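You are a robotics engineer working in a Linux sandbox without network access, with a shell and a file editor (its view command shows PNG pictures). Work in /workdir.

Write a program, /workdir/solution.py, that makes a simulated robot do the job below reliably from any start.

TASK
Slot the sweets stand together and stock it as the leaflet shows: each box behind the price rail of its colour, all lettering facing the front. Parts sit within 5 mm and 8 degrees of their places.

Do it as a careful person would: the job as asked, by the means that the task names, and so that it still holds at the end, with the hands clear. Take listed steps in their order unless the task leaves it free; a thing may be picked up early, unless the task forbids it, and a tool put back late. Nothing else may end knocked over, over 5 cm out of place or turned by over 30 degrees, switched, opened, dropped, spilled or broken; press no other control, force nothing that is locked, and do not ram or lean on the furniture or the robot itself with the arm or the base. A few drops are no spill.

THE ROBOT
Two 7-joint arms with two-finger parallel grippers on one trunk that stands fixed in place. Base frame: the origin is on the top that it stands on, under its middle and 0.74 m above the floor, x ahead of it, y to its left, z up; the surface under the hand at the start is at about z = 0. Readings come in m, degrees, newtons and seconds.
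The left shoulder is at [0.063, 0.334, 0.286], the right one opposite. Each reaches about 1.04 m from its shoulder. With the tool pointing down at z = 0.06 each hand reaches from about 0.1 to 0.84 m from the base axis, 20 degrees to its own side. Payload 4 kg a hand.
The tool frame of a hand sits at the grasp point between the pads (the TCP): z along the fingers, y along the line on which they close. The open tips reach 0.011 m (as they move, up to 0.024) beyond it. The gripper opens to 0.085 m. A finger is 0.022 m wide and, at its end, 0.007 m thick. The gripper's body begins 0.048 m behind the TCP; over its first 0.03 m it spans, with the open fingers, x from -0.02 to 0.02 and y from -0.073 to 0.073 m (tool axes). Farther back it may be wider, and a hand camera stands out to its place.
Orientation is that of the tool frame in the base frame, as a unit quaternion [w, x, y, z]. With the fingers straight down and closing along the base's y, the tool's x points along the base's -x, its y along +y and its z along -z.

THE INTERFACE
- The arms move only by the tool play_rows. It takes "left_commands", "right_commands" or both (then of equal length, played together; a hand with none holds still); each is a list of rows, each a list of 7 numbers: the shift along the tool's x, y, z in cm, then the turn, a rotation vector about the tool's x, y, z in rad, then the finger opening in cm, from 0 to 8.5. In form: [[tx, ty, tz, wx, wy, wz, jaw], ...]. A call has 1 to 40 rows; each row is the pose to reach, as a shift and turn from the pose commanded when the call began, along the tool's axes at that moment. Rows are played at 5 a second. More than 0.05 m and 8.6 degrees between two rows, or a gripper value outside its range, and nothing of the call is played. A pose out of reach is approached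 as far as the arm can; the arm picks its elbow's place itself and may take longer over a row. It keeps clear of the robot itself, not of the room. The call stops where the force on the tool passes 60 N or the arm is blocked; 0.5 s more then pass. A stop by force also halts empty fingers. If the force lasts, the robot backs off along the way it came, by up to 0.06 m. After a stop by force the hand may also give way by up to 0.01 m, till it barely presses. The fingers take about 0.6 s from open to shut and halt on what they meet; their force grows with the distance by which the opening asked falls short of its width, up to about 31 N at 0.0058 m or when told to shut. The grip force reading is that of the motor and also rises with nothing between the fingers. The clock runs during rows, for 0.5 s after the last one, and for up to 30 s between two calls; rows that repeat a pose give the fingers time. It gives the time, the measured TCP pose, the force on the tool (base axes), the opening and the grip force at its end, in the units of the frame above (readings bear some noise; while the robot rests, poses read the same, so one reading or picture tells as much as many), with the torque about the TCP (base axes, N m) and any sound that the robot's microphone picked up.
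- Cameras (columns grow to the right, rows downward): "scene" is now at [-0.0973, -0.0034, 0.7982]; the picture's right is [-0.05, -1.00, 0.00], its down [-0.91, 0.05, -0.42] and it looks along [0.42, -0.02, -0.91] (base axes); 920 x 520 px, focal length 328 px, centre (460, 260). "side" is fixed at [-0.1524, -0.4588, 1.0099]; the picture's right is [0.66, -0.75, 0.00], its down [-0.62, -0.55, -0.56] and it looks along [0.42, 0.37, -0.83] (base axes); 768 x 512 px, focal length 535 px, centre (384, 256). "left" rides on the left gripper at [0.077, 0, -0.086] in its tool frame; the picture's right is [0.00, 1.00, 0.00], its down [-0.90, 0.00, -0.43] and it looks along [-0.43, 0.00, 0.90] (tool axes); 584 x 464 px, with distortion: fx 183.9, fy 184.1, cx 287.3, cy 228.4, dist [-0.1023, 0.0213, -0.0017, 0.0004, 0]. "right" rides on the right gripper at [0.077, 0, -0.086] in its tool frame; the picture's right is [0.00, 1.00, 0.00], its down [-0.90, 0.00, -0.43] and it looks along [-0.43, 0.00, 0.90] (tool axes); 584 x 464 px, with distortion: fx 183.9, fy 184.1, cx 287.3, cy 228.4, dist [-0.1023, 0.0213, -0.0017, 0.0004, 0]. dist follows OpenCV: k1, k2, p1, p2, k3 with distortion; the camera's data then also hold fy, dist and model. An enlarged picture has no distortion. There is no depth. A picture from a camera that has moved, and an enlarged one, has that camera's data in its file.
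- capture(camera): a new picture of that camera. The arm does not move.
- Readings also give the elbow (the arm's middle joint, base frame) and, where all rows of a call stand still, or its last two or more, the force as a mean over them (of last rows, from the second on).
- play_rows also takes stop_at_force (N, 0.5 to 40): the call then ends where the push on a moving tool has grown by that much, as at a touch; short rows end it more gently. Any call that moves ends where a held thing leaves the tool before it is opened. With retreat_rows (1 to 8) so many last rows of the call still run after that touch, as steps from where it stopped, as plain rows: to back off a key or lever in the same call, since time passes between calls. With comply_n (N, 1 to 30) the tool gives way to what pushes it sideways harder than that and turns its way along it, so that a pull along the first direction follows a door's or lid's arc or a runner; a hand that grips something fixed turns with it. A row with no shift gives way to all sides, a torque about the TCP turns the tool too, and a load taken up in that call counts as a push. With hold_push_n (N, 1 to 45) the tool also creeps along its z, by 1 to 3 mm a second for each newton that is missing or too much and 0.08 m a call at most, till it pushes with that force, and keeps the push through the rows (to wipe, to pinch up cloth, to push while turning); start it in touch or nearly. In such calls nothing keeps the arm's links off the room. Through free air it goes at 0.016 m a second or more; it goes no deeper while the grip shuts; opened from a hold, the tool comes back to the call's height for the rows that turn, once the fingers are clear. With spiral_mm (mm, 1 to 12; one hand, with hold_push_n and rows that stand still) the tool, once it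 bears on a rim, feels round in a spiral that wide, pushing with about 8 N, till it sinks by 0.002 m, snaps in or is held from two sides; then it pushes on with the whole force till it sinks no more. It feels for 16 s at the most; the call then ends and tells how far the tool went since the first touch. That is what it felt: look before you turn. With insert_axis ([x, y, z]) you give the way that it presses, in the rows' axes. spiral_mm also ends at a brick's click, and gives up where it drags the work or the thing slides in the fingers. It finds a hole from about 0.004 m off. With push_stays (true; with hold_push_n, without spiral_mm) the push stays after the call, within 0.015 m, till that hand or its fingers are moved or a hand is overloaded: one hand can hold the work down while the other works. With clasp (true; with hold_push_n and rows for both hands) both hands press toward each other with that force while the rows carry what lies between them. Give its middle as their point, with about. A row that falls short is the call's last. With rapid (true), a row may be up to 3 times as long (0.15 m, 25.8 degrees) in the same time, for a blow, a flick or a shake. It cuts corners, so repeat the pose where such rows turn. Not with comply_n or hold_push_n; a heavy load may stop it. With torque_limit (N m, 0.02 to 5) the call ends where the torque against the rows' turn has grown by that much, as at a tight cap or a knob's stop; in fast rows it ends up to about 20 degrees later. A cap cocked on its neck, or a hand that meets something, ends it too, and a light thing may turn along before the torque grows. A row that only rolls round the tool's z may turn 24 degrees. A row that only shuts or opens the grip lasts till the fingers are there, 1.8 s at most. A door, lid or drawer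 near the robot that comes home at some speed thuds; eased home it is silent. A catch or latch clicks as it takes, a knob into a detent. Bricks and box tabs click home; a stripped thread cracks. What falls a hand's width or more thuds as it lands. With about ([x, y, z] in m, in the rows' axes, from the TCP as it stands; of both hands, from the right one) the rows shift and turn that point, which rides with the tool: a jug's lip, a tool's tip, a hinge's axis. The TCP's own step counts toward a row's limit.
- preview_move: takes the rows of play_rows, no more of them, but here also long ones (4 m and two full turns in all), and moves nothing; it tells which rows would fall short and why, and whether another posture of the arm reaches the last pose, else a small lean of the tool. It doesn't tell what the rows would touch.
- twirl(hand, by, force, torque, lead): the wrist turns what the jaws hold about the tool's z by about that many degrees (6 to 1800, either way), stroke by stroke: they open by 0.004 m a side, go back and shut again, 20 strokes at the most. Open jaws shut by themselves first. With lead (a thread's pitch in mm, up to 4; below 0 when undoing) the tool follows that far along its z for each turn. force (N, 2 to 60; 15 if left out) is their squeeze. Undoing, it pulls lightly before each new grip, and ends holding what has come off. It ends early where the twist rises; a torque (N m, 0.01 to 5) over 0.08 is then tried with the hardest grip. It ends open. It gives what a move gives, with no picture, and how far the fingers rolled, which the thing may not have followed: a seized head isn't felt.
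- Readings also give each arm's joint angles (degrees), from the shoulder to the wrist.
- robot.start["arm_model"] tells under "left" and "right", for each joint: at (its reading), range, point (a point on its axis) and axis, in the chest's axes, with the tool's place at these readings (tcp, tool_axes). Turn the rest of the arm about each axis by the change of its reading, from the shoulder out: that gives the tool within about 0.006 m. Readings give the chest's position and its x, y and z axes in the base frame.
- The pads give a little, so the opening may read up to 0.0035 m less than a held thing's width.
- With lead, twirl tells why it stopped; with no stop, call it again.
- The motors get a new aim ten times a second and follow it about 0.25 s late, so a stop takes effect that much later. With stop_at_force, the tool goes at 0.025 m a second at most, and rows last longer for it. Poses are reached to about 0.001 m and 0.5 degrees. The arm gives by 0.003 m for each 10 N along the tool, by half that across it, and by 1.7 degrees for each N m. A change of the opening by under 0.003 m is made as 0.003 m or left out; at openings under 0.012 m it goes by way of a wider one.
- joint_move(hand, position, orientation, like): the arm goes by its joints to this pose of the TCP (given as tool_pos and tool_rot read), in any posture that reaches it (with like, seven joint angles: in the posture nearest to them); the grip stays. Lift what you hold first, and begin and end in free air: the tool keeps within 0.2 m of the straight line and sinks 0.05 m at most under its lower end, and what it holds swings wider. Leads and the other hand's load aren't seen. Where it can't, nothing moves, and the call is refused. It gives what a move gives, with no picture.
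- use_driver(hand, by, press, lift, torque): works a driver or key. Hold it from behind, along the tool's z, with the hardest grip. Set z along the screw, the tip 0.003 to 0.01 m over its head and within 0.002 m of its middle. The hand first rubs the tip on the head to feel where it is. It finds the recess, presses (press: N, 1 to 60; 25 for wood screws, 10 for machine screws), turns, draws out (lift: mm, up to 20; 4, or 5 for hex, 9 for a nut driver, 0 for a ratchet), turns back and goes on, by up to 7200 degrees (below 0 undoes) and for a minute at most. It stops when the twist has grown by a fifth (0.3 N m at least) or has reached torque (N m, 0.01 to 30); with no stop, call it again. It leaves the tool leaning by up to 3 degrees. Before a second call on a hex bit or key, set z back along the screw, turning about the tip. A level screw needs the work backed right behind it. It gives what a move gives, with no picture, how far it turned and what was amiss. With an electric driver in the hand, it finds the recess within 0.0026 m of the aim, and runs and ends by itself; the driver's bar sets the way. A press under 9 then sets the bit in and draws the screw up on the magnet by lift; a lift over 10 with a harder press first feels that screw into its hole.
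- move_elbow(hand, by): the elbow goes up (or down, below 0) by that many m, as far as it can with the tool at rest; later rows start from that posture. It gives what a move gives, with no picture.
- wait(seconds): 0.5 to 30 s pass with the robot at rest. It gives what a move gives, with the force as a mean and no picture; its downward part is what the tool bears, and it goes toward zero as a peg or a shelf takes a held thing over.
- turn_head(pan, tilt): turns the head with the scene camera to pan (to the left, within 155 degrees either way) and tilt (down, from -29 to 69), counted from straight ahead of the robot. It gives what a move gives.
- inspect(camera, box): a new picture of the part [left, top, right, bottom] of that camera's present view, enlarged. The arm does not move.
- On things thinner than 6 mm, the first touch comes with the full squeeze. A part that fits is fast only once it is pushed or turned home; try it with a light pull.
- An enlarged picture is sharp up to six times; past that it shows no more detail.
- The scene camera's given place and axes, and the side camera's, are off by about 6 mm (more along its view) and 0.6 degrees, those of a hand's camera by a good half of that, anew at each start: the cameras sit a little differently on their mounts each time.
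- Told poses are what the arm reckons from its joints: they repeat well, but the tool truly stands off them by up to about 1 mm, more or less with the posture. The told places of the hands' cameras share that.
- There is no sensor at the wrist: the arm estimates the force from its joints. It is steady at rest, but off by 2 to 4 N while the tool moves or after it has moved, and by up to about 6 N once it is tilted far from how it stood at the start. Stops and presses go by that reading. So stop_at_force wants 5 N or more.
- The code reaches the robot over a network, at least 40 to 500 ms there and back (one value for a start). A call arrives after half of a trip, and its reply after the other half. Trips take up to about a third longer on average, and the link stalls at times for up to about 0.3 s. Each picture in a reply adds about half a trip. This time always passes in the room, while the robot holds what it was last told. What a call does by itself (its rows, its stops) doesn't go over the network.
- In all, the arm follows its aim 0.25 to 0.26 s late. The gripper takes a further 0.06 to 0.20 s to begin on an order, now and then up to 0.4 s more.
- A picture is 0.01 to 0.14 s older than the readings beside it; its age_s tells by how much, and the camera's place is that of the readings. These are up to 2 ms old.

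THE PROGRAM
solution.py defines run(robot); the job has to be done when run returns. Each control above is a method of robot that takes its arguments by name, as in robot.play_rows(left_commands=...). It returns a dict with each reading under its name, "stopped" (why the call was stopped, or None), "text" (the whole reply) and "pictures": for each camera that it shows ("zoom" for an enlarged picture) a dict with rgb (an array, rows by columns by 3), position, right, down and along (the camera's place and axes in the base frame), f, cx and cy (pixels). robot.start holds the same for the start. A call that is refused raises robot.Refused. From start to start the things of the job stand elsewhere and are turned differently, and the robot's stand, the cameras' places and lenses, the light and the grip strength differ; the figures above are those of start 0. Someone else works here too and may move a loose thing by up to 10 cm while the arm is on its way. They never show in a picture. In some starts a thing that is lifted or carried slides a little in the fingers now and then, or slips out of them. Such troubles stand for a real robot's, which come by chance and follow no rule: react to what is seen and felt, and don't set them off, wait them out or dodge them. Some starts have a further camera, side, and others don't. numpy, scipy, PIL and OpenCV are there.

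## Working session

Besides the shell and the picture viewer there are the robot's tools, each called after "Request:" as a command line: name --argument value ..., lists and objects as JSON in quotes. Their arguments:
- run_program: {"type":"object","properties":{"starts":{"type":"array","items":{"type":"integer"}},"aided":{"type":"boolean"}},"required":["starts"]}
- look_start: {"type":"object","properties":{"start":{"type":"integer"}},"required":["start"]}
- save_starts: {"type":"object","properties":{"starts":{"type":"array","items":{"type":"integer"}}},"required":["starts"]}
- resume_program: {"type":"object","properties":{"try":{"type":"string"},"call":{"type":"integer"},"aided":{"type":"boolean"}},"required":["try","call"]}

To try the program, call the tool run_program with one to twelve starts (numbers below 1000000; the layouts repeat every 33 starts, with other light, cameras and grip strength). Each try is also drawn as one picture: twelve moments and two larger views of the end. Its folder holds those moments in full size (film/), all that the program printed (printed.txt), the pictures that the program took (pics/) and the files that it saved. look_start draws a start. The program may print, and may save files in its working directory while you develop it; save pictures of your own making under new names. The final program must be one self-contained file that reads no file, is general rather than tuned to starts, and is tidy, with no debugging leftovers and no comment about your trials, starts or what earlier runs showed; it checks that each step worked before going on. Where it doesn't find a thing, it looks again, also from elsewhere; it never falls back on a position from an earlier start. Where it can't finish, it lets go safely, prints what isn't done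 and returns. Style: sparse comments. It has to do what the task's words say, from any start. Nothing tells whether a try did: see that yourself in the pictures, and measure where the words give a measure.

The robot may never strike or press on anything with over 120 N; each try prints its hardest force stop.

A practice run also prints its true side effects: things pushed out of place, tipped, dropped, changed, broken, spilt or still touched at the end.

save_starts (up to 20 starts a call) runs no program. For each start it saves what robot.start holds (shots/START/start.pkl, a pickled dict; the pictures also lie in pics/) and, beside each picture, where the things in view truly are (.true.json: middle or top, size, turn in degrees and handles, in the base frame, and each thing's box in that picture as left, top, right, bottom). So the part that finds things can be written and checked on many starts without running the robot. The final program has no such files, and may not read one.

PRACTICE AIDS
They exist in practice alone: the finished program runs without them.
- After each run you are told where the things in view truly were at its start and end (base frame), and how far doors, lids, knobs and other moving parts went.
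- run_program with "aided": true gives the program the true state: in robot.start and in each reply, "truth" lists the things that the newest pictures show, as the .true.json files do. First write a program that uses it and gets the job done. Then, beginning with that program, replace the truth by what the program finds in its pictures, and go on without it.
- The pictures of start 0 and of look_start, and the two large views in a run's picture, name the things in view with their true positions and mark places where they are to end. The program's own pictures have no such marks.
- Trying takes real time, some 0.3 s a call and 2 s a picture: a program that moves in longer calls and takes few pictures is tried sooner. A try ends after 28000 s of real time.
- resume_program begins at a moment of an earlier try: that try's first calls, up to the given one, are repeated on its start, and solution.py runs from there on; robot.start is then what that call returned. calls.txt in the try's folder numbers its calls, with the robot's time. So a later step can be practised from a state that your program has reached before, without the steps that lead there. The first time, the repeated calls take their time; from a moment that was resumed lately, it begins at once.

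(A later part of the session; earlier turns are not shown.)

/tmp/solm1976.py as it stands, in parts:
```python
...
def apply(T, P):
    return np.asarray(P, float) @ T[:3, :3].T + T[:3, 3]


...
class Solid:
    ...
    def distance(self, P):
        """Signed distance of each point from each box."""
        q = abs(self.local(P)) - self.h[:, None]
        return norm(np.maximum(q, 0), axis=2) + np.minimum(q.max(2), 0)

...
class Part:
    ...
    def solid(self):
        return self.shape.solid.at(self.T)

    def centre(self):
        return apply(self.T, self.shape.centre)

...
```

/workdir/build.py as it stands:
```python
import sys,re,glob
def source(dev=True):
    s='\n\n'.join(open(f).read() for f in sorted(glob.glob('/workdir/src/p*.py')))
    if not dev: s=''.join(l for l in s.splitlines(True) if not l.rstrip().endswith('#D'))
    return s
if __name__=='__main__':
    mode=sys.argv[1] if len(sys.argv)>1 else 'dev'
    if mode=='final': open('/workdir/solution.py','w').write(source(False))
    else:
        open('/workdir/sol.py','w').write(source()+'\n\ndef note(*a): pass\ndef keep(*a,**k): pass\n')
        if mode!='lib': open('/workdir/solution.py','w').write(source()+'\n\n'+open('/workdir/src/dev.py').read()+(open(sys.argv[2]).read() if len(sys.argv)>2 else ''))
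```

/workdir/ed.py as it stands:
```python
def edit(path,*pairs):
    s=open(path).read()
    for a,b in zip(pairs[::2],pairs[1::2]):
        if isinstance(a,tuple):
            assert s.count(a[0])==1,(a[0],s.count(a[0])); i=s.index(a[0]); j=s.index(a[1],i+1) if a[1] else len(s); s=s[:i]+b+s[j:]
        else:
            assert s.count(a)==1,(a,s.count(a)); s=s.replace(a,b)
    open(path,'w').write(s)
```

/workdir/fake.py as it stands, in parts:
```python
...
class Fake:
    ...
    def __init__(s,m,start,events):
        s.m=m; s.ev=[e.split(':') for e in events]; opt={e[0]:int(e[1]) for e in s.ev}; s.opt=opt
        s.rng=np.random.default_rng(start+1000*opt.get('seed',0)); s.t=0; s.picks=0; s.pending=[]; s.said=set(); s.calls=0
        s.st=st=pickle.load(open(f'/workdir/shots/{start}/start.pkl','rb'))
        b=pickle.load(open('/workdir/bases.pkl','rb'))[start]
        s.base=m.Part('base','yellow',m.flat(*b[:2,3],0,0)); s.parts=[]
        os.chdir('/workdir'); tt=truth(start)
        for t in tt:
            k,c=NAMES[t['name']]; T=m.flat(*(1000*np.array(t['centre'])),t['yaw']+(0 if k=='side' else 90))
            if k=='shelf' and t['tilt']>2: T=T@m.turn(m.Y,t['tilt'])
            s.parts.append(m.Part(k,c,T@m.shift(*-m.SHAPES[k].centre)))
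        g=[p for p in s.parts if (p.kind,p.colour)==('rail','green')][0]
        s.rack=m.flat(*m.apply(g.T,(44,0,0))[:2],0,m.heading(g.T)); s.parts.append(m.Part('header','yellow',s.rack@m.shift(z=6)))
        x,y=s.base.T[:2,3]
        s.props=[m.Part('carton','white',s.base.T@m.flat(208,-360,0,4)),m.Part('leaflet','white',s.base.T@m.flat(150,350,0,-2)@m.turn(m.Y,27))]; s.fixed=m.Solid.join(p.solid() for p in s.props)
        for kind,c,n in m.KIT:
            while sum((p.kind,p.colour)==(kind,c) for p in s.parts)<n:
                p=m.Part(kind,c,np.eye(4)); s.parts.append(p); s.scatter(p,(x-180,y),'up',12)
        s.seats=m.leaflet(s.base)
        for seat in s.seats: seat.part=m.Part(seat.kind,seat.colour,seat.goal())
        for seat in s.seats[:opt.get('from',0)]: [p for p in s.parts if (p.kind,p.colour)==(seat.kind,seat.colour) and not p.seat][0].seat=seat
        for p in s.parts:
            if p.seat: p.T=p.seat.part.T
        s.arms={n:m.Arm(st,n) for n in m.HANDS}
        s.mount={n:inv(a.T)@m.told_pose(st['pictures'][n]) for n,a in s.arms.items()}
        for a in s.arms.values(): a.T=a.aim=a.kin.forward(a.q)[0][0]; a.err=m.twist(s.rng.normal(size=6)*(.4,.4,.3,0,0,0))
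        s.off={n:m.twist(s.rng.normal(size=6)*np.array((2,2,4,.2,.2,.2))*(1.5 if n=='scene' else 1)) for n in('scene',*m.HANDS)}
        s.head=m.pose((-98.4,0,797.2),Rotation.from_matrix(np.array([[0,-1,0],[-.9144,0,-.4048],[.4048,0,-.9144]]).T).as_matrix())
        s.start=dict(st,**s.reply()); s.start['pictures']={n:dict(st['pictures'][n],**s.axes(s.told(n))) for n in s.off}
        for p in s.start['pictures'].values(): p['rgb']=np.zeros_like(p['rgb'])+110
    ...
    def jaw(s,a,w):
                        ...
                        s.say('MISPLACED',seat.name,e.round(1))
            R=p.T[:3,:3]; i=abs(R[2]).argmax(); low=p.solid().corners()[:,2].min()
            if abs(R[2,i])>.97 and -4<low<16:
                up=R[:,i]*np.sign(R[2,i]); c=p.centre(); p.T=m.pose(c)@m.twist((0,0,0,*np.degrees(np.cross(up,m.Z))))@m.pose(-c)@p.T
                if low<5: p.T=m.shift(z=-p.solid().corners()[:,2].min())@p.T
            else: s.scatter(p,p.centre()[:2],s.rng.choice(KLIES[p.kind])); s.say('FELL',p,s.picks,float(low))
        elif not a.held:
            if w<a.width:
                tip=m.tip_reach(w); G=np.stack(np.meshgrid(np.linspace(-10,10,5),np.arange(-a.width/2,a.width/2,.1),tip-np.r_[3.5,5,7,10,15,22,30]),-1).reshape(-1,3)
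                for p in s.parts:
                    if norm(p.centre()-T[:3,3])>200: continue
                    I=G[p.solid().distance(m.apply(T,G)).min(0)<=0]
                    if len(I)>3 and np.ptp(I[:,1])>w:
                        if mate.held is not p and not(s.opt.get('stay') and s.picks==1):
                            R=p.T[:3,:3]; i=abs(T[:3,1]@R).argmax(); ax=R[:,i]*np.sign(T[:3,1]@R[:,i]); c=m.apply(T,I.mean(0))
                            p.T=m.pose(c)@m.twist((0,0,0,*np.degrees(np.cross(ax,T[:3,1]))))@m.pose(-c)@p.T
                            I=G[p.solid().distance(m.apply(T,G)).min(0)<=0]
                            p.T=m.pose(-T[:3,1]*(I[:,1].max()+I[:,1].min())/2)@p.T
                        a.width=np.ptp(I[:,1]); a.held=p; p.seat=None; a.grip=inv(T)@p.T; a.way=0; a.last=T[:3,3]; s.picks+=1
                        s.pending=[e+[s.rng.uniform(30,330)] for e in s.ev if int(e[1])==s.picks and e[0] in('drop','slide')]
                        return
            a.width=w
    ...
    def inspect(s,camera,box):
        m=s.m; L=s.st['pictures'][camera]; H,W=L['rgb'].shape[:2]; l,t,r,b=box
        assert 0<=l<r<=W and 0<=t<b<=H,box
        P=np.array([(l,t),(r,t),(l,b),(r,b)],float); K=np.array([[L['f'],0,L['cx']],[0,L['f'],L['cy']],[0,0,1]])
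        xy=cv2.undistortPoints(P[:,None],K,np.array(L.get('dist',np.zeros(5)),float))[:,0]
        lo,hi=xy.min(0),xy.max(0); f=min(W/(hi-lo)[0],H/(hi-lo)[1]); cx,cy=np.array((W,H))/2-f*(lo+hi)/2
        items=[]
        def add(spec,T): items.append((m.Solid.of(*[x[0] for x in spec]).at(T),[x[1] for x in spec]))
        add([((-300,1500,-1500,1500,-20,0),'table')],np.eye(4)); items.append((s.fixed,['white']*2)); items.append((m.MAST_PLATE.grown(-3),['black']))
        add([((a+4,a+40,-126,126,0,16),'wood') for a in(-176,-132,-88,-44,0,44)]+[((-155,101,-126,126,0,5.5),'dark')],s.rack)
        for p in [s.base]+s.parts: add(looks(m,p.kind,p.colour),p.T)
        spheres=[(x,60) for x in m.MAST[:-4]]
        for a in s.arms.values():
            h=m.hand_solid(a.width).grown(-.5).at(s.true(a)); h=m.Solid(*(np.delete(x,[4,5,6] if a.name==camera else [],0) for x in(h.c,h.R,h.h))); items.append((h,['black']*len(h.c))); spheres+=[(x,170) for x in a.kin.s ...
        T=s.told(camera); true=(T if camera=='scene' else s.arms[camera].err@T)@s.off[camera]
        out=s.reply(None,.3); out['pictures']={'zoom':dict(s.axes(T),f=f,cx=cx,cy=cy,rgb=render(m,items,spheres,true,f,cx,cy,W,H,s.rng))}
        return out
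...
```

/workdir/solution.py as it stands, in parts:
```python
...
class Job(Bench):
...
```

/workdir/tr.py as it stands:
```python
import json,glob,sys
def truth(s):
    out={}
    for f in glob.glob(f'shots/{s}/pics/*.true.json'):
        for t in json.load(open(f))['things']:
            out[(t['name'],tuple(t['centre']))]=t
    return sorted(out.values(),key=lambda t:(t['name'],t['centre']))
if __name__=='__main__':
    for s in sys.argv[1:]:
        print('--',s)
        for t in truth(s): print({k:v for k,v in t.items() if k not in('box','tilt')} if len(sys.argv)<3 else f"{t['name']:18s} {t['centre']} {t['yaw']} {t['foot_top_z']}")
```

```bash
cd /workdir && cat src/p5_job.py
```

```text
# ---------------------------------------------------------------- the job

RACK_TOP, RACK_PITCH = 18., 44.
RACK = Solid.of((-155, 101, -126, 126, 0, RACK_TOP))
RACK_LEVEL = Solid.of((-2000, 2000, -2000, 2000, 0, RACK_TOP))
KIT = [('header', 'yellow', 1), *[('rail', c, 1) for c in ROW_COLOURS], ('side', 'tan', 2), ('shelf', 'white', 3),
       *[('box', c, 3) for c in ROW_COLOURS]]
# Likely errors along and about a part's axes: where it lies, in the fingers, and on its seat.
LYING = {'side': (6, 5, 1, 1.5, .4, 2), 'shelf': (5, 6, 5, 3, 8, 2.5), 'header': (5, 8, 1, .4, 2, 2),
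         'rail': (6, 10, 1, .4, 3, 2.5), 'box': (8, 8, .8, .3, .3, 8), 'fallen': (6, 6, .6, .3, .3, 3)}
PLAY = {'side': (.5, .4, 0, 1, 0, .15), 'shelf': (.5, .8, 0, 0, 0, .25), 'header': (.6, .8, 0, 0, 1.5, .3),
        'rail': (.4, .5, 0, 0, 3, .25), 'box': (.8, .8, 0, 0, 0, 1.5)}
# The things behind the work: where to look for each, from the base, and how far round.
PROPS = {'carton': (flat(210, -360, 0, 0), (40, 40, 0, 0, 0, 8)), 'leaflet': (shift(115, 355) @ turn(Y, 25), (85, 60, 0, 0, 3, 12))}
# How far sideways and outward the hand leans to look at the base.
STATIONS = ((.3, .15), (0, .45), (-.3, .15), (0, -.1))
# Places to look at, from the base.
HAUNTS = ((-150, 330), (-150, -330), (-230, 0), (-340, 440), (-340, -440), (60, 330), (60, -330), (190, 0))


def hand_eye(told, seen, rough):
    """The camera's offset and the base's pose that best explain the views of the base, and each view's misfit."""
    def errors(v):
        base = rough @ twist(v[6:])
        rows = [untwist(inv(base) @ A @ twist(v[:6]) @ B) / (.4, .4, .5, .1, .1, .08) for A, B in zip(told, seen)]
        return np.r_[np.ravel(rows), v[:6] / (4, 4, 4, .5, .5, .5), base[2, 3] / .5, base[2, :2] / .001]

    v = np.zeros(12)
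    for _ in range(4):
        e = errors(v)
        J = np.array([errors(v + d) - e for d in 1e-3 * np.eye(12)]).T / 1e-3
        v -= np.linalg.lstsq(J, e, rcond=None)[0]
    return twist(v[:6]), rough @ twist(v[6:]), abs(errors(v)[:-9]).reshape(-1, 6).max(1)


class Seat:
    """A place in the stand: it rests on supports, and the part enters it by depth."""

    def __init__(self, name, kind, colour, supports, spot, depth):
        self.name, self.kind, self.colour = name, kind, colour
        self.supports, self.spot, self.depth = supports, np.array(spot, float), depth
        self.part = None

    def goal(self):
        frames = [s.part.T for s in self.supports]
        if len(frames) == 1:
            return frames[0] @ shift(*self.spot)
        left, right = (apply(T, self.spot + (0, 0, self.depth)) for T in frames)
        y = unit(left - right)
        x = unit(np.cross(y, Z))
        return pose((left + right) / 2, np.array([x, y, np.cross(x, y)]).T) @ shift(z=-self.depth)

    def goals(self):
        leans = (0, 2.5, 4, 5) if self.kind == 'rail' else (0,)
        return [(self.goal() @ turn(Z, a), leans) for a in ((0, 180) if self.kind == 'box' else (0,))]

    def nearest(self, T):
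        return min((goal for goal, _ in self.goals()), key=lambda goal: apart(goal, T)[1])

    def error(self, T):
        return untwist(inv(self.nearest(T)) @ T)

    def holds(self, T):
        error = self.error(T)
        return abs(error[:3]).max() < 3.5 and abs(error[3:]).max() < 7

    def takes(self, part):
        return (part.kind, part.colour) == (self.kind, self.colour)

    def ready(self):
        return not self.part and all(s.part for s in self.supports)

    def spare(self):
        """By how much two supports stand too far apart."""
        if len(self.supports) == 1:
            return 0.
        left, right = (apply(s.part.T, self.spot + (0, 0, self.depth)) for s in self.supports)
        return norm(left - right) - 2 * SIDE_Y


def leaflet(base):
    """The seats in the order of the leaflet's steps."""
    foot = Seat('base', 'base', 'yellow', [], (0, 0, 0), 0)
    foot.part = base
    sides = [Seat(f'{name} side', 'side', 'tan', [foot], (0, y, BASE_TOP - SLOT_DEPTH), SLOT_DEPTH)
             for name, y in zip(HANDS, (SIDE_Y, -SIDE_Y))]
    shelves = [Seat(f'{name} shelf', 'shelf', 'white', sides, (x, 0, z), TAB_HEIGHT)
               for name, x, z in zip(('lowest', 'middle', 'top'), STEP_X, STEP_Z)]
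    header = Seat('header', 'header', 'yellow', sides, (POST_X, 0, HEADER_FOOT), 15.)
    rows = list(zip(ROW_COLOURS, shelves))[::-1]
    rails = [Seat(f'{colour} rail', 'rail', colour, [shelf], (GROOVE_X, 0, SHELF_TOP - GROOVE_DEPTH), GROOVE_DEPTH)
             for colour, shelf in rows]
    boxes = [Seat(f'{name} {colour} box', 'box', colour, [shelf], (POCKET_X, y, SHELF_TOP - POCKET_DEPTH), POCKET_DEPTH)
             for colour, shelf in rows for name, y in (('left', POCKET_PITCH), ('middle', 0), ('right', -POCKET_PITCH))]
    return sides + shelves + [header] + rails + boxes


def patch(centre, x, y, z=(0, 60)):
    return np.array(list(itertools.product((-x, 0, x), (-y, 0, y), z))) + (*centre[:2], 0)


class Bench:
    """What is known of the things on the table, and the means to get about and to look for them."""

    def __init__(self, robot):
        self.body = Body(robot)
        self.base = self.rack = None
        self.parts, self.props, self.seats = [], [], []
        self.clutter = np.zeros((0, 3))
        self.vacated, self.last_seen = [], {}
        self.backdrop, self.right_limit = Solid.of(), -np.inf

    # ------------------------------------------------------------ what is known

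    def stand(self):
        return [self.base] + [p for p in self.parts if p.seat]

    def steady(self):
        return [p for p in self.stand() if p.kind in ('base', 'shelf')]

    def level(self):
        """Sets right what cannot change: the base lies flat and each part rests on its supports."""
        fix = flat(*self.base.T[:2, 3], 0, heading(self.base.T)) @ inv(self.base.T)
        errors = {seat: seat.error(seat.part.T) for seat in self.seats if seat.part}
        for part in self.stand():
            part.T = fix @ part.T
        for seat, error in errors.items():
            seat.part.T = seat.nearest(seat.part.T) @ twist(error * np.greater(PLAY[seat.kind], 0))

    def outlines(self, views, parts):
        return [Outline(view, part, self.scenery(part)) for view in views for part in parts]

    def loose(self):
        held = [arm.held for arm in self.body.arms]
        return [p for p in self.parts if not p.seat and p not in held]

    def lose(self, part):
        note('  lost', part, np.round(part.centre()))  #D
        self.parts.remove(part)
        self.last_seen[part.kind, part.colour] = part.T
        if part.seat:
            part.seat.part = None

    def lacking(self):
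        return [(kind, colour) for kind, colour, count in KIT
                for _ in range(count - sum((p.kind, p.colour) == (kind, colour) for p in self.parts))]

    def scenery(self, *without):
        solids = [p.solid() for p in [self.base] + self.parts + self.props if p not in without]
        if self.rack is not None:
            solids.append(RACK.at(self.rack))
        return Solid.join(solids)

    def fence(self):
        """Behind the work stand the leaflet, a carton and the wall: room that the arms keep out of."""
        x, y = self.base.T[:2, 3]

        def behind(kind, least, gap):
            return max([x + least] + [p.solid().corners()[:, 0].max() + gap for p in self.loose() if p.kind == kind])
        zones = {'leaflet': Solid.of((0, 150, 130, 640, 0, 320)).at(shift(behind('shelf', 50, 28), y, 0) @ turn(Y, 18)),
                 'carton': Solid.of((behind('side', 125, 56), x + 370, y - 520, y - 240, 0, 135)),
                 'wall': Solid.of((x + 350, x + 500, y - 900, y + 900, 0, 1200))}
        zones.update({p.kind: p.solid().grown(4) for p in self.props})
        self.backdrop = Solid.join(zones.values())
        self.right_limit = min(y - 625, -440)

    def room(self, arm, *without, other=None):
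        mate = self.body.other(arm)
        q = mate.q if other is None else other
        T = mate.kin.forward(q)[0]
        solids = [MAST_PLATE, self.backdrop, hand_solid(mate.width).at(T)]
        if mate.held:
            solids.append(mate.held.shape.solid.at(T @ mate.grip))
        if self.base:
            solids.append(self.scenery(arm.held, mate.held, *without))
        return Room(Solid.join(solids), np.vstack([MAST, mate.kin.spheres(q)[0]]), self.clutter, self.right_limit)

    # ------------------------------------------------------------ getting about

    def go(self, arm, q):
        body, room = self.body, self.room(arm)
        for _ in range(4):
            if abs(arm.q - q).max() < 22 and sum(apart(arm.T, arm.kin.forward(q)[0][0])) < 4:
                return
            rise, postures, sink = route(arm, room, q)
            if rise and not body.move(arm, shift(z=rise) @ arm.aim, 30):
                raise Setback('the way up is blocked')
            rows, fit = glide(arm, room, postures)
            note('route', arm.name, rise, len(postures), sink, np.round(q), 'rows %d' % len(rows) if fit else 'joints')  #D
            try:
                while postures and not fit:
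                    body.swing(arm, postures[0])
                    postures.pop(0)
            except Refusal:
                rows = glide(arm, room, postures)[0]
                body.play(arm, rows[:len(rows) // 2 + 2])
                continue
            if fit and not body.play(arm, rows) or sink and not body.move(arm, shift(z=-sink) @ arm.aim, 25):
                raise Setback(f'the way of the {arm.name} arm is blocked')
            return
        raise Setback(f'the {arm.name} arm does not get there')

    def rest(self, arm, lean=25):
        self.go(arm, arm.rest(lean))

    def rest_both(self):
        for arm in sorted(self.body.arms, key=lambda a: -a.T[2, 3]):
            self.rest(arm)

    def viewpoint(self, arm, P, distance, aside=0., unlike=(), leans=(.15, .45, .8, -.3, -.7)):
        """A posture from which the arm's camera shows the points P."""
        target, room = P.mean(0), self.room(arm)
        out = unit((target - arm.kin.points[1]) * (1, 1, 0))
        hand, options = hand_solid(arm.width), []
        for i, lean in enumerate(leans):
            z = unit(lean * out + aside * np.cross(Z, out) - Z)
            x = unit(np.cross(np.cross(z, out), z))
            for a in range(0, 360, 30):
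                T = pose(target - distance * z, np.array([x, np.cross(z, x), z]).T) @ turn(Z, a) @ shift(-60, 0, 86)
                eye = (T @ self.body.mounts[arm.name])[:3, 3]
                for q in arm.kin.postures(T)[:3 * (T[0, 3] > 80)]:
                    if arm.kin.margin(q)[0] > 10 and sweep_gaps(arm, room, q[None]).min() > 28:
                        blocked = np.mean(spheres_hide(np.vstack([room.spheres, arm.kin.spheres(q)[0]]), eye, P)
                                          | hand.at(T).hides(eye, P))
                        wish = travel(arm.q, q) - min([apart(T, other)[1] - 100 for other in unlike], default=0) / 12
                        options.append((i + 12 * blocked + abs(q[2]) / 40 + wish, q))
            if options and min(o[0] for o in options) < i + 5:
                break
        if not options:
            raise Setback(f'the {arm.name} hand has no view of that place')
        return min(options, key=lambda o: o[0])[1]

    def peer(self, arm, P, distance, **wishes):
        self.rest(self.body.other(arm))
        self.go(arm, self.viewpoint(arm, P, distance, **wishes))
        return self.body.look(arm.name, P)

    def encircle(self, P, distance, count=3):
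        """Views of the points from several sides, by the nearer hand as far as it gets there."""
        views = []
        for arm in sorted(self.body.arms, key=lambda arm: norm(arm.kin.points[1] - P.mean(0))):
            for wishes in ({'aside': .6}, {'aside': -.6}, {'leans': (.8, -.7, .3, 0)}):
                with suppress(Setback):
                    views.append(self.peer(arm, P, distance, **wishes))
                if len(views) == count:
                    return views
        return views

    # ------------------------------------------------------------ finding things

    def find_base(self):
        body = self.body
        for name in ('scene', *HANDS):
            view = body.look(name, patch((380, 0), 260, 480))
            found = detect(view, 'base', 'yellow', (50, 800, -600, 600), Solid.of(), None, 2)
            keep('base', view, [r[0] for r in found], found)  #D
            for part, share, amount in sorted(found, key=lambda r: -r[2]):
                if share > .5 and amount > 70:
                    return part
        raise Setback('the base is not in sight')

    def fit(self, views, parts, freedom, spread, enough=.75, blurs=(2., 1.2, .7), reaches=(2., 1.2, .8)):
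        """Refines a freedom; where the parts then agree poorly, searches the spread for something better."""
        refine(self.outlines(views, parts), [freedom], reaches)
        result = agreement(self.outlines(views, parts))
        if result[0] < enough:
            poses, v = [member.T for member in freedom.members], freedom.v.copy()
            search(self.outlines(views, parts), freedom, spread, blurs)
            found, freedom.v = freedom.v, np.zeros(6)
            refine(self.outlines(views, parts), [freedom], reaches)
            freedom.v += found
            better = agreement(self.outlines(views, parts))
            if better[0] > result[0] + .05 and better[1] > 12:
                return better
            for member, T in zip(freedom.members, poses):
                member.T = T
            freedom.v = v
        return result

    def register(self, view, spread):
        """Corrects a view's pose by the stand."""
        parts, before = self.steady(), self.base.T
        result = self.fit([view], parts, Freedom(parts, spread, before), spread)
        back = before @ inv(self.base.T)
        for member in parts + [view]:
            member.T = back @ member.T
        return result

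    def anchor(self, view):
        """Follows the stand in a view from the head, which stays put; tells whether the stand is found."""
        self.level()
        before, eye = self.base.T, view.T
        share, amount = self.register(view, (4, 4, 3, .2, .2, .5))
        for reach in (15, 40, 110, 110, 110):
            if share < .55:
                view.T = eye
                spread = (reach, reach, 0, 0, 0, 5 + reach / 4)
                blurs = (2 + reach / 20, 1.5 + reach / 40, 2, 1)
                self.fit([view], self.steady(), Freedom(self.stand(), spread, self.base.T), spread, .55, blurs)
                share, amount = self.register(view, (3, 3, 3, .2, .2, .5))
        found = share > .55 and amount > 30
        T = eye @ inv(view.T) @ self.base.T
        T = flat(*T[:2, 3], 0, heading(T))
        moved, turned = apart(before, T)
        note('  anchor', np.round((share, amount, moved, turned), 2))  #D
        fix = (T if found and (moved > 2.5 or turned > .6) else before) @ inv(self.base.T)
        for member in self.stand() + [view]:
            member.T = fix @ member.T
        return found

    def calibrate(self, arm):
        """Finds how the hand's camera sits, from four unlike views of the base that agree."""
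        poses, sights, rough = [], [], self.base.T
        for i, (aside, lean) in enumerate(STATIONS * 3):
            x, y = rough[:2, 3]
            view = self.peer(arm, apply(rough, patch((0, 0), 135, 145, (0, BASE_TOP))), 310,
                             aside=aside, unlike=poses[-3:], leans=(lean, .15, .45, .8))
            poses.append(arm.T)
            for base, share, amount in detect(view, 'base', 'yellow', (x - 250, x + 250, y - 250, y + 250),
                                              Solid.of(), None, 1):
                keep('calibration', view, [base], (share, amount))  #D
                if share > .66 - .01 * i and amount > 80:
                    sights.append((view.told, inv(view.T) @ base.T))
                    rough = base.T
            if len(sights) == 4:
                offset, T, misfits = hand_eye(*zip(*sights), rough)
                note('calibration', arm.name, untwist(offset), untwist(T), round(misfits.max(), 1))  #D
                if misfits.max() < 1.2 + .35 * i:
                    self.body.cameras[arm.name].offset, self.base.T = offset, T
                    return
                sights.pop(misfits.argmax() if misfits.max() < 12 else 0)
        raise Setback(f'the {arm.name} camera does not show the base well')

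    def sightings(self, view, kind, colour, count):
        x, y = self.base.T[:2, 3]
        known = [self.base] + self.parts
        scenery = Solid.join([p.solid() for p in known] + [RACK_LEVEL] * (kind in ('header', 'rail', 'side')))
        if kind == 'side':
            slots = () if self.rack is None else (self.rack @ shift(RACK_PITCH * i, 0, 6) for i in (1, 2))
            return [settle(kind, colour, T @ turn(Z, a), view, scenery) for T in slots for a in (-90, 90)]
        ignored = Solid.join(p.solid() for p in known if p.colour == colour or (p.kind, colour) == ('header', 'red'))
        return detect(view, kind, colour, (-160, x + 150, y - 640, y + 640), scenery, ignored, count + 1)

    def take_stock(self, views):
        """Adds the parts that the views show and that are not known yet; tells which kinds are still lacking."""
        had = len(self.parts)  #D
        for kind, colour, _ in KIT:
            count = self.lacking().count((kind, colour))
            found = [(amount * share ** 2 * min(view.scale(part.centre()), 1.2), part)
                     for view in (views if count else ())
                     for part, share, amount in self.sightings(view, kind, colour, count)
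                     if share > .5 and amount > .12 * len(part.shape.points)]
            for merit, part in sorted(found, key=lambda r: -r[0]):
                if count and part.solid().gap(Solid.join(p.solid() for p in [self.base] + self.parts)) > -3.:
                    self.parts.append(part)
                    note('found', part, np.round(untwist(part.T), 1), round(merit))  #D
                    count -= 1
                    if kind == 'header' and self.rack is None:
                        self.rack = flat(*part.T[:2, 3], 0, heading(part.T))
        for v in views * (len(self.parts) != had or bool(self.lacking())): keep('stock', v, self.parts, self.lacking(), self)  #D
        return self.lacking()

    def find_props(self, views):
        """Measures the things behind the work, where the views show them better than earlier ones."""
        for kind, (place, spread) in PROPS.items():
            known = [p for p in self.props if p.kind == kind]
            prop, others = Part(kind, 'white', self.base.T @ place), self.scenery(*known)
            for scale, blurs in ((1, (8, 5, 3, 2)), (.12, (2, 1.2, .7))):
                freedom = Freedom([prop], np.multiply(spread, scale ** np.repeat((1, .6), 3)), pose(prop.T[:3, 3]))
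                outlines = [Outline(view, prop, others) for view in views]
                search(outlines, freedom, freedom.sigma, blurs)
                refine(outlines, [freedom])
            share, prop.amount = agreement(outlines)
            note('prop', kind, untwist(inv(self.base.T) @ prop.T), round(share, 2), round(prop.amount))  #D
            if share > .45 and prop.amount > max([30] + [p.amount for p in known]):
                self.props = [p for p in self.props if p not in known] + [prop]
        self.fence()

    def stand_view(self, top=120):
        return self.body.look('scene', apply(self.base.T, np.vstack([patch((0, 0), 150, 160, (0, 120)),
                                                                     patch((POST_X, 0), 0, 120, [top])])))

    def scene_views(self):
        self.rest_both()
        x, y = self.base.T[:2, 3]
        return [self.body.look('scene', patch((x - 150, y + side * 260), 300, 400)) for side in (1, -1)]

    def calibrate_head(self):
        self.rest_both()
        view = self.stand_view()
        for _ in range(3):
            share, amount = self.register(view, (14, 14, 14, .6, .6, 1.5))
            note('scene', share, amount, untwist(inv(view.told) @ view.T))  #D
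            if share > .6:
                self.body.cameras['scene'].offset = inv(view.told) @ view.T
                return
        raise Setback('the head camera does not show the base well')

    def survey(self):
        body = self.body
        self.parts, self.props, self.rack = [], [], None
        self.rest_both()
        body.face_table()
        self.base = self.find_base()
        self.fence()
        views = []
        for arm, side in zip(body.arms, (1, -1)):
            self.calibrate(arm)
            x, y = self.base.T[:2, 3]
            views.append(self.peer(arm, patch((x - 150, y + side * 330), 200, 260), 450))
        self.level()
        self.calibrate_head()
        overview = self.scene_views() + views
        self.take_stock(overview)
        for offset in HAUNTS:
            if self.lacking():
                self.take_stock(self.encircle(patch(self.base.T[:2, 3] + offset, 230, 230), 440, 1))
        self.rest_both()
        self.find_props([body.look('scene', patch(self.base.T[:2, 3] + (200, 50), 120, 560, (0, 250)))] + overview)
        self.clutter = np.vstack([self.timber(view) for view in views])
        self.seats = leaflet(self.base)

    def track(self, part, view):
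        before = part.T
        share, amount = locate(part, view, self.scenery(part), LYING['fallen' if part.fallen() else part.kind])
        note('  track', part, np.round((share, amount), 2), untwist(inv(before) @ part.T))  #D
        if share < .5:
            part.T = before
        return share >= .5

    def in_view(self, part, view):
        """The share of the part's edge points that the view should show."""
        return len(Outline(view, part, self.scenery(part)).points) / len(part.shape.points)

    def follow(self, views, parts):
        """Follows loose parts in the views, and forgets those that are gone."""
        for part in parts:
            near = [v for v in views if norm(v.eye - part.centre()) < 400 or part.shape.size.min() > 10]
            shown = sorted((v for v in near if self.in_view(part, v) > .25), key=lambda v: -v.scale(part.centre()))
            if shown and not any(self.track(part, view) for view in shown):
                self.lose(part)

    def timber(self, view):
        """Points of the wooden frame that the shelves lie on."""
        shelves = Solid.join(p.solid() for p in self.loose() if p.kind == 'shelf')
        if not len(shelves.c):
            return np.zeros((0, 3))
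        (x0, y0, _), (x1, y1, _) = shelves.corners().min(0) - 40, shelves.corners().max(0) + 40
        wood = view.from_above(view.tone('tan') * view.open_mask(self.scenery()), 11, (x0, x1, y0, y1), 3.) > .22
        i, j = np.nonzero(cv2.morphologyEx(np.uint8(wood), cv2.MORPH_OPEN, np.ones((2, 2), np.uint8), anchor=(0, 0)))
        P = np.c_[x0 + 3. * i, y0 + 3. * j, np.full(len(i), 9.)]
        return P[shelves.distance(P).min(0) < 40]

    # ------------------------------------------------------------ finding a part that has gone astray

    def alike(self, colour):
        """The known things that show the colour."""
        solids = [p.solid() for p in [self.base] + self.parts + self.props if p.colour == colour or p in self.props
                  or (p.kind, colour) in (('header', 'red'), ('header', 'tan'), ('base', 'tan'))]
        if colour == 'red':
            solids.append(Solid.of((-110, -100, -85, 85, BASE_TOP - 1, BASE_TOP)).at(self.base.T))
        if colour == 'tan' and self.rack is not None:
            solids.append(RACK.at(self.rack))
        return Solid.join(solids)

    def discover(self, kind, colour, views, P, likely, least):
        """The part that best explains what the views show round the points and that isn't known yet."""
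        if len(views) < 2:
            return None
        area, scenery = np.c_[P.min(0), P.max(0)][:2].ravel(), self.scenery()
        alike = {c: self.alike(c) for c in [colour] + ['red'] * (kind == 'header')}
        traces = [Traces(view, alike, area, scenery) for view in views]
        clouds, found = lumps(traces, area, 3), []
        kindred = Solid.join(p.solid() for p in self.parts if p.kind == kind)
        for lump in [None] + clouds + 2 * clouds[:1]:
            starts = [likely] if lump is None else coverings(traces, SHAPES[kind], lump)
            part, share, amount = pick_out(kind, colour, views, starts, scenery, likely)
            note('  discover', kind, colour, np.round(part.centre()), round(share, 2), round(amount))  #D
            if share > least and amount > .2 * len(part.shape.points) and part.solid().gap(kindred) > -2.5:
                found.append((part, share, amount))
                if share > .75 and amount > .45 * len(part.shape.points):
                    break
        best = max(found, key=merit, default=[None])[0]
        for v in views: keep('discover', v, [best] * bool(best), best and untwist(best.T), self)  #D
        return best

    def seek(self, kind, colour):
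        """Looks for a part however it lies, first where it was last, and then measures it from close by."""
        last = self.last_seen.get((kind, colour), self.base.T)
        for spot in [apply(last, SHAPES[kind].centre)[:2], *(self.base.T[:2, 3] + HAUNTS)]:
            P = patch(spot, 270, 270)
            self.rest_both()
            views = [self.body.look('scene', P)] + self.encircle(P, 470, 2)
            self.find_props(views)
            part = self.discover(kind, colour, views, P, last, .55)
            if not part:
                self.follow(views, self.loose())
                part = self.discover(kind, colour, views, P, last, .55)
            if part:
                P = part.shape.solid.grown(35).at(part.T).corners()
                self.parts.append(part)
                close = self.encircle(P, 260)
                self.parts.remove(part)
                part = self.discover(kind, colour, close, P, part.T, .62)
            if part:
                others, part.stray = self.loose(), True
                self.parts.append(part)
                self.follow(views + close, others)
                return part
        raise Setback(f'a {colour} {kind} is not to be found')

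    def sits(self, part, views):
        """Whether the views show the part in its seat, with its lettering the right way round."""
        before, play = part.T, Freedom([part], np.add(PLAY[part.kind], (.6, .6, .6, .6, .6, .3)))
        share, amount = self.fit(views, [part], play, 2 * play.sigma + (0, 0, part.seat.depth, 2, 2, 0), .8)
        orient(part, views, self.scenery(part), part.T)
        note('  sits', part.seat.name, round(share, 2), round(amount), part.seat.error(part.T))  #D
        found, part.T = part.T, before
        return share > .45 and part.seat.holds(found)

    def find_stand(self):
        self.rest_both()
        view = self.stand_view(max(120, *(p.solid().corners()[:, 2].max() for p in self.stand())))
        if not self.anchor(view):
            raise Setback('the stand is not in sight')
        return view

    def audit(self):
        """Checks the parts that lie uppermost in the stand, from close by where the head leaves a doubt."""
        view = self.find_stand()
        bearing = {s for seat in self.seats if seat.part for s in seat.supports}
        doubtful = [p for p in self.parts if p.seat and p.seat not in bearing and not self.sits(p, [view])]
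        keep('audit', view, self.stand(), [str(p) for p in doubtful], self)  #D
        if doubtful:
            views = self.encircle(Solid.join(p.solid() for p in self.stand()).corners(), 330)
            for view in views:
                self.register(view, (4, 4, 4, .3, .3, .4))
            for part in doubtful:
                if not self.sits(part, views):
                    self.lose(part)
```

```bash
cd /workdir && PYTHONPATH=/workdir python3 - <<'E'
from ed import edit
edit('fake.py', "tip-np.r_[3.5,5,7,10,15,22,30]", "tip-np.r_[1,1.5,2,2.5,3,3.5,4,5,6,7,8,10,12,15,18,20,22,24,26,28,30]",
 "((a+4,a+40,-126,126,0,16),'wood')", "((a+4,a+40,-126,126,0,18),'wood')",
 "not(s.opt.get('stay') and s.picks==1)", "not(s.opt.get('stay') and s.picks==s.opt['stay'])")
E
cat fk.sh; python3 build.py dev; (printf "5 from:5 upto:6 drop:1:lean stay:1\n1 from:5 upto:6 drop:1:lean stay:1\n" | timeout 560 ./fk.sh) 2>&1 | tail -40
```

```text
#!/bin/bash
# fk.sh < lines of arguments
export OMP_NUM_THREADS=1
xargs -P2 -I{} bash -c 'o=$(timeout 400 python3 fake.py {} 2>&1); d=out/$(echo {} | tr " " _ | tr -d :); echo "$o" | grep -vE "^The stand|^sim" | cut -c1-170 | tr "\n" "|" | sed "s/RESULT//; s/  SIM //g; s/[][,\x27]//g; s/  */ /g"; echo " $(echo "$o" | grep -oE "cpu [0-9]+") $(grep -c SETBACK $d/log.txt)sb $(grep -c taking $d/log.txt)ho $(grep -c ASIDE $d/log.txt)as"'
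14 DROP yellow header lean 251. -556. 31.|40 HIT hand right yellow header 2 -14.6|40 HIT held green rail yellow header 2|65 HIT hand right yellow header 3 -13.8|65 HIT held green rail yellow header 3|90 HIT hand right yellow header 4 -14.2|90 HIT held green rail yellow header 4|115 HIT hand right yellow header 5 -14.1|115 HIT held green rail yellow header 5|140 HIT hand right yellow header 6 -19.4|140 HIT held green rail yellow header 6|165 HIT hand right yellow header 7 -19.3|165 HIT held green rail yellow header 7|190 HIT hand right yellow header 8 -13.7|190 HIT held green rail yellow header 8|Not done: header. | 5 from:5 upto:6 drop:1:lean stay:1 seated 5 of 6 picks 8 calls 208| cpu 55 8sb 0ho 0as
13 DROP yellow header lean 296. -520. 31.|36 DRAGGED yellow header| 1 from:5 upto:6 drop:1:lean stay:1 seated 6 of 6 picks 3 calls 89| cpu 78 2sb 1ho 0as
```

```bash
cd /workdir && cat src/p3_robot.py src/p9_run.py src/dev.py; cat lf.sh lg.sh
```

```text
# ---------------------------------------------------------------- the robot

class Setback(Exception):
    """A step went wrong, and may be tried anew."""


class Refusal(Setback):
    """The robot did not take an order."""


class Arm:
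    def __init__(self, start, name):
        self.name, self.kin = name, Kinematics(start, name)
        self.read(start)
        self.aim, self.jaw = self.T, min(85., self.width)
        self.held = self.grip = self.grasp = self.held_width = None

    def read(self, reply):
        w, x, y, z = reply[f'{self.name}_tool_rot']
        self.T = pose(1000 * np.array(reply[f'{self.name}_tool_pos']), Rotation.from_quat((x, y, z, w)).as_matrix())
        self.q = np.array(reply[f'{self.name}_joint angles'])
        self.width = 1000 * reply[f'{self.name}_grip_width']
        self.force = np.array(reply[f'{self.name}_ft_force'])

    def hand(self):
        return hand_solid(self.width).at(self.T)

    def rest(self, lean=25):
        """A posture that keeps the arm up and out of the way."""
        return np.array([0, -lean, 0, 45 + lean, 0, 105, 90 * np.sign(self.q[6] or 1)])


class Body:
    def __init__(self, robot):
        self.robot = robot
        start = robot.start
        self.arms = [Arm(start, name) for name in HANDS]
        self.cameras = {name: Camera(start['pictures'][name]) for name in ('scene', *HANDS)}
        self.head = told_pose(start['pictures']['scene'])
        self.mounts = {a.name: inv(a.T) @ told_pose(start['pictures'][a.name]) for a in self.arms}

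    def other(self, arm):
        return self.arms[arm is self.arms[0]]

    def call(self, name, **arguments):
        try:
            reply = getattr(self.robot, name)(**arguments)
        except self.robot.Refused as refusal:
            raise Refusal(f'{name} was refused: {refusal}')
        if 'left_tool_pos' in reply:
            for arm in self.arms:
                arm.read(reply)
                if arm.held:
                    arm.held.T = arm.T @ arm.grip
        return reply

    def rows(self, arm, poses, jaw):
        steps = [untwist(inv(arm.aim) @ T) for T in poses]
        return {f'{arm.name}_commands': [[*map(float, v[:3] / 10), *map(float, np.radians(v[3:])), float(jaw) / 10]
                                         for v in steps]}

    def line(self, A, B, step):
        v = untwist(inv(A) @ B)
        tilt = norm(v[3:5])
        n = int(np.ceil(max(1, norm(v[:3]) / step, norm(v[3:]) / (20 if tilt < .01 and norm(v[:3]) < .01 else 8))))
        return list(A @ twist(np.outer(np.arange(1, n + 1) / n, v)))

    def play(self, arm, poses, jaw=None, **options):
        """Moves through the poses; tells whether it got to the last."""
        jaw = arm.jaw if jaw is None else jaw
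        for i in range(0, len(poses), 40):
            batch, before = poses[i:i + 40], arm.aim
            reply = self.call('play_rows', **self.rows(arm, batch, jaw), **options)
            arm.aim, arm.jaw = batch[-1], jaw
            short = reply['stopped'] or apart(arm.T, arm.aim)[0] > 8
            if short:
                path = [T for A, B in zip([before] + batch, batch) for T in self.line(A, B, .3)]
                arm.aim = min(path, key=lambda T: sum(apart(T, arm.T)))
            off, turned = apart(arm.T, arm.aim)
            if (off > 1.8 or turned > 1) and norm(arm.force) < 8:
                note('    resync', untwist(inv(arm.aim) @ arm.T))  #D
                arm.aim = arm.T
            self.check_hold(arm)
            if short:
                return False
        return True

    def check_hold(self, arm):
        if arm.held and arm.width < arm.held_width - 1.8:
            part, arm.held = arm.held, None
            raise Setback(f'the {part} slipped out of the {arm.name} hand')

    def move(self, arm, T, step=40., **options):
        return self.play(arm, self.line(arm.aim, T, step), **options)

    def reaches(self, arm, T):
        reply = self.call('preview_move', **self.rows(arm, self.line(arm.aim, T, 30), arm.jaw))
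        return not reply.get(f'{arm.name} hand would fall short')

    def set_jaw(self, arm, jaw):
        self.play(arm, [arm.aim], jaw=jaw)

    def swing(self, arm, q):
        T = arm.kin.forward(q)[0][0]
        x, y, z, w = Rotation.from_matrix(T[:3, :3]).as_quat()
        reply = self.call('joint_move', hand=arm.name, position=[float(v) / 1000 for v in T[:3, 3]],
                          orientation=[float(v) for v in (w, x, y, z)], like=[float(v) for v in q])
        arrived = not reply['stopped'] and apart(arm.T, T)[0] < 8
        arm.aim = T if arrived else arm.T
        self.check_hold(arm)
        if not arrived:
            raise Setback(f'the {arm.name} arm was stopped on its way')

    def face_table(self):
        self.call('turn_head', pan=0, tilt=66)
        self.head = told_pose(self.call('capture', camera='scene')['pictures']['scene'])

    def blockers(self):
        return (Solid.join([MAST_PLATE] + [arm.hand() for arm in self.arms]),
                np.vstack([MAST[:-4]] + [arm.kin.spheres(arm.q)[0] for arm in self.arms]))

    def camera_pose(self, name):
        return self.head if name == 'scene' else self.arms[HANDS.index(name)].T @ self.mounts[name]

    def look(self, name, P):
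        """An enlarged picture of the points P."""
        camera = self.cameras[name]
        box = camera.frame(apply(inv(self.camera_pose(name) @ camera.offset), P))
        picture = self.call('inspect', camera=name, box=box)['pictures']['zoom']
        if name in HANDS:
            arm = self.arms[HANDS.index(name)]
            arm.T = pose(arm.T[:3, 3], (told_pose(picture) @ inv(self.mounts[name]))[:3, :3])
            if arm.held:
                arm.held.T = arm.T @ arm.grip
        return View(picture, camera, *self.blockers())
def run(robot):
    job = Job(robot)
    trouble = job.work()
    job.finish()
    if job.undone():
        print(f'Not done: {", ".join(job.undone())}.', f'Last trouble: {trouble}.' if trouble else '')
    else:
        print('The stand is assembled and stocked.')
import pickle, time, traceback, sys, base64, zlib, io
np.set_printoptions(suppress=True, precision=2, linewidth=220)
_LOG = open('log.txt', 'w'); _N = [0, 0, 0.]; _T0 = time.time()
def note(*a):
    print('[%d %.0fs %.0fs]' % (_N[0], _N[2], time.time() - _T0), *a, file=_LOG, flush=True)
def keep(tag, view, parts, info=None, job=None):
    im = np.clip(view.rgb[..., ::-1] * 105, 0, 255).astype(np.uint8)
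    for p in parts:
        o = Outline(view, p, job.scenery(p) if job else Solid.of())
        if not len(o.points): continue
        off, clear = o.match(1.); near = (abs(off) < max(1., .7 * view.scale(p.centre()))) & (clear > .25)
        for uv, k in zip(view.project(o.world()), near):
            cv2.circle(im, tuple(np.int32(uv * 16)), 16, (255, 255, 0) if k else (255, 0, 255), -1, cv2.LINE_AA, 4)
    _N[1] += 1
    cv2.imwrite('k%03d_%03d_%s.jpg' % (_N[1], _N[0], tag.replace(' ', '_')), im)
    if isinstance(info, list) and info and isinstance(info[0], tuple) and isinstance(info[0][0], Part): info = [np.round(r[1:], 2) for r in info]
    note('keep', _N[1], tag, np.round(info, 2) if isinstance(info, tuple) else info)
class _Rec:
    def __init__(s, robot):
        s.r = robot; s.start = robot.start; s.Refused = robot.Refused; s.f = open('replies.pkl', 'wb'); s.dump('start', {}, s.start)
    def dump(s, name, k, r):
        r = dict(r)
        if 'pictures' in r: r['pictures'] = {c: {a: b for a, b in p.items() if a != 'rgb'} for c, p in r['pictures'].items()}
        pickle.dump((name, k, r), s.f); s.f.flush()
    def __getattr__(s, name):
        def f(**k):
            try: r = getattr(s.r, name)(**k)
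            except s.Refused as e:
                note('REFUSED', name, e); s.dump(name, k, {'refused': str(e)}); raise
            _N[0] += 1; _N[2] = r.get('t', _N[2]); s.dump(name, k, r)
            if r.get('stopped'): note('  stop:', name, r['stopped'][:150])
            t = r.get('text', '')
            if 'sound' in t or 'heard' in t: note('  text:', [l for l in t.splitlines() if 'sound' in l or 'heard' in l])
            return r
        return f
_run = run
def run(robot):
    try: _run(_Rec(robot))
    except BaseException:
        note(traceback.format_exc()); print(traceback.format_exc()[-600:])
    note('end'); print('sim %.0f s, real %.0f s, cpu %.0f' % (_N[2], time.time() - _T0, time.process_time()))
#!/bin/bash
# lf.sh dir [first] [last] [width]: the recovery lines of a log
grep -E "^\[" $1/log.txt | grep -E "SETBACK|discover|plan|meet|regard|taking|missed|gripped|deliver|PLACED|lost|SIM|stop:|REFUSED|TEST|out of reach" | grep -v keep | sed -E 's/array\(//g; s/\]\)/]/g; s/np.float64//g; s/ +/ /g; s/\[ /[/g; s/ [0-9]+s [0-9]+s\]/]/; s/\. / /g; s/\.\]/]/g; s/\.,/,/g' | cut -c1-${4:-150} | sed -n "${2:-1},${3:-40}p"
#!/bin/bash
# lg.sh run pattern
grep -E "$2" runs/$1/log.txt | sed -E 's/array\(//g; s/\]\)/]/g; s/np.float64//g; s/ +/ /g; s/\[ /[/g; s/ [0-9]+s\]/]/' | cut -c1-${3:-200}
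```

```bash
cd /workdir && ./lf.sh out/5_from5_upto6_drop1lean_stay1 1 30 200; ./lf.sh out/1_from5_upto6_drop1lean_stay1 1 30 200; grep -c . out/5_from5_upto6_drop1lean_stay1/log.txt
```

```text
[5] plan header right cost 3.8 at [275 -575 6 0 0 -9] G [0 -6 51] [0 0.26 -0.97] [0 -1 -0.3] 5 22 0 25 
[12] gripped 4.9 [0 0 0] [-0.02 0.03 -0 -0 0 0 ]
[14] SIM DROP yellow header lean [251 -556 31]
[15] SETBACK the yellow header slipped out of the right hand
[17] lost yellow header [514 -234 371]
[25] discover header yellow [514 -234 371] 0.0 0
[25] discover header yellow [251 -556 32] 0.85 145
[31] discover header yellow [251 -556 32] 0.77 248
[33] plan header right cost 24.6 at [279 -560 20 -5 -67 -8] G [10 -24 34] [-0.96 0 -0.28] [0 1 0] 60.97641192726078 74.97641192726078 0 25 RELAY
[41] missed True 5.60000000000008 [0.03 -0.02 -0.01 -0 0 -0 ]
[41] SIM HIT hand right yellow header 2 -14.571441584722255
[41] SIM HIT held green rail yellow header 2
[43] SETBACK the fingers did not get hold of the yellow header
[43] lost yellow header [251 -556 32]
[51] discover header yellow [251 -556 32] 0.85 247
[57] discover header yellow [251 -556 32] 0.76 250
[59] plan header right cost 25.3 at [279 -560 20 -5 -67 -8] G [10 -24 34] [-0.96 0 -0.28] [0 -1 0] 60.97641192726078 74.97641192726078 0 25 RELAY
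[67] missed True 3.9000000000000554 [-0.03 0.02 -0.01 0 -0 -0 ]
[67] SIM HIT hand right yellow header 3 -13.800733057036116
[67] SIM HIT held green rail yellow header 3
[69] SETBACK the fingers did not get hold of the yellow header
[69] lost yellow header [251 -556 32]
[77] discover header yellow [251 -556 32] 0.86 251
[83] discover header yellow [251 -556 32] 0.77 249
[85] plan header right cost 26.1 at [279 -560 20 -5 -67 -8] G [10 0 34] [-0.96 0 -0.28] [0 1 0] 60.97641192726078 74.97641192726078 0 25 RELAY
[93] missed True 3.9000000000000554 [0.03 -0.03 -0.01 -0 0 -0 ]
[93] SIM HIT hand right yellow header 4 -14.187037822169767
[93] SIM HIT held green rail yellow header 4
[95] SETBACK the fingers did not get hold of the yellow header
[95] lost yellow header [251 -556 32]
[4] plan header right cost 3.8 at [324 -533 6 0 0 4] G [0 0 52] [0 0 -1] [0 -1 0] 5 22 0 25 
[11] gripped 4.9 [0 0 0] [-0.02 0.03 -0.01 -0 -0 0 ]
[13] SIM DROP yellow header lean [296 -520 31]
[14] SETBACK the yellow header slipped out of the right hand
[16] lost yellow header [458 -188 271]
[24] discover header yellow [462 -188 271] 0.01 3
[24] discover header yellow [296 -520 30] 0.81 163
[30] discover header yellow [296 -521 31] 0.76 245
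[36] stop: play_rows force
[36] SIM DRAGGED yellow header
[38] SETBACK there is no way to bring the header to its place
[40] lost yellow header [289 -482 31]
[47] discover header yellow [290 -481 31] 0.84 260
[53] discover header yellow [290 -481 31] 0.76 247
[55] plan header left cost 25.2 at [318 -479 19 2 -67 4] G [7 75 34] [-0.88 -0.26 -0.39] [0.2 -1 0.1] 58.673501589220265 72.67350158922027 0 25 RELAY
[63] gripped 58.5 [0 0 0] [-0.01 0 -0.01 0 -0 -0 ]
[65] meet 60 0.6 [20 17 0 97 -40 83 2] [10 14 0 83 -35 91 -42]
[69] taking [0 0 52] [0 0 -1] [0 -1 0] 5
[71] regard [0.57 0.25 -0.33 1.05 0 0.33] [0.09 0.62 0.75 0.05 0.03 0.04] [0.79 44.35 1 34 ]
[71] regard [-1.04 -0.99 7.27 -3.37 -0.11 -0.93] [-0.51 1.02 1.97 -0.05 0.03 -0.02] [0.65 41.35 0.31 22.84]
[75] gripped 5.5 [0 0 0] [-0.01 0.03 -0.01 -0 0 0 ]
[82] deliver [1.4 0.2 8 0 ]
[89] PLACED header [-0.32 0.13 -0.08 -0.1 0 0.1 ] 0.85
443
```

```bash
cd /workdir && PYTHONPATH=/workdir python3 - <<'E'
from ed import edit
edit('fake.py', """                for p in s.parts:
                    if norm(p.centre()-T[:3,3])>200: continue
""", """                def extent(p):
                    I=G[p.solid().distance(m.apply(T,G)).min(0)<=0]; return -abs(I[:,1]).max() if len(I)>3 else 0
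                for p in sorted((p for p in s.parts if norm(p.centre()-T[:3,3])<200),key=extent):
""")
E
(printf "5 from:5 upto:6 drop:1:lean stay:2\n4 from:5 upto:6 drop:1:lean stay:2\n" | timeout 560 ./fk.sh) 2>&1 | tail -40
```

```text
14 DROP yellow header lean 251. -556. 31.|40 HIT held yellow header green rail 2| 5 from:5 upto:6 drop:1:lean stay:2 seated 6 of 6 picks 3 calls 68| cpu 16 1sb 1ho 0as
14 DROP yellow header lean 349. -172. 31.|40 HIT held yellow header green rail 2| 4 from:5 upto:6 drop:1:lean stay:2 seated 6 of 6 picks 3 calls 67| cpu 23 1sb 1ho 0as
```

```bash
cd /workdir && for d in runs/013_* runs/011_*; do echo $d $(tail -1 $d/log.txt); done; df -h /workdir | tail -1
```

```text
runs/013_start67 [970 3515s 8025s] end
runs/013_start68 [359 682s 2262s] end
runs/013_start70 [322 1366s 3370s] end
runs/013_start71 [473 1172s 2820s] end
runs/013_start72 [645 1262s 3284s] end
runs/013_start74 [669 1234s 3214s] end
runs/011_start33 [405 654s 1535s] end
runs/011_start35 [209 396s 994s] end
runs/011_start36 [418 708s 1602s] end
runs/011_start37 [379 635s 1480s] end
runs/011_start38 [396 663s 1575s] end
runs/011_start39 [396 682s 1570s] end
runs/011_start40 [381 763s 1695s] end
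runs/011_start41 [407 695s 1619s] end
runs/011_start42 [383 910s 1777s] end
runs/011_start44 [393 619s 1500s] end
runs/011_start46 [391 646s 1577s] end
runs/011_start48 [405 639s 1515s] end
/dev/vda        252G  2.9G   79G   4% /
```

```bash
cd /workdir && cat droptest.py > /tmp/dt.py; cat >> /tmp/dt.py <<'E'
SEED, SPAN, CHOICES = 1, (-.5,.6), [(0,1),(2,3,4),(5,),(6,7,8),(9,10,11,12,13,14,15)]
_recover = Job.recover
def _capped(self):
    if _N[2] > 2100: raise RuntimeError('cap')
    return _recover(self)
Job.recover = _capped
E
python3 build.py dev /tmp/dt.py; cp solution.py old/sol015.py; cp -r src old/src015; tail -30 solution.py | head -5
```

```text
_start = Job.deliver
_rng, _done = [None], set()
def _deliver(self, arm, seat):
    i = self.seats.index(seat)
```

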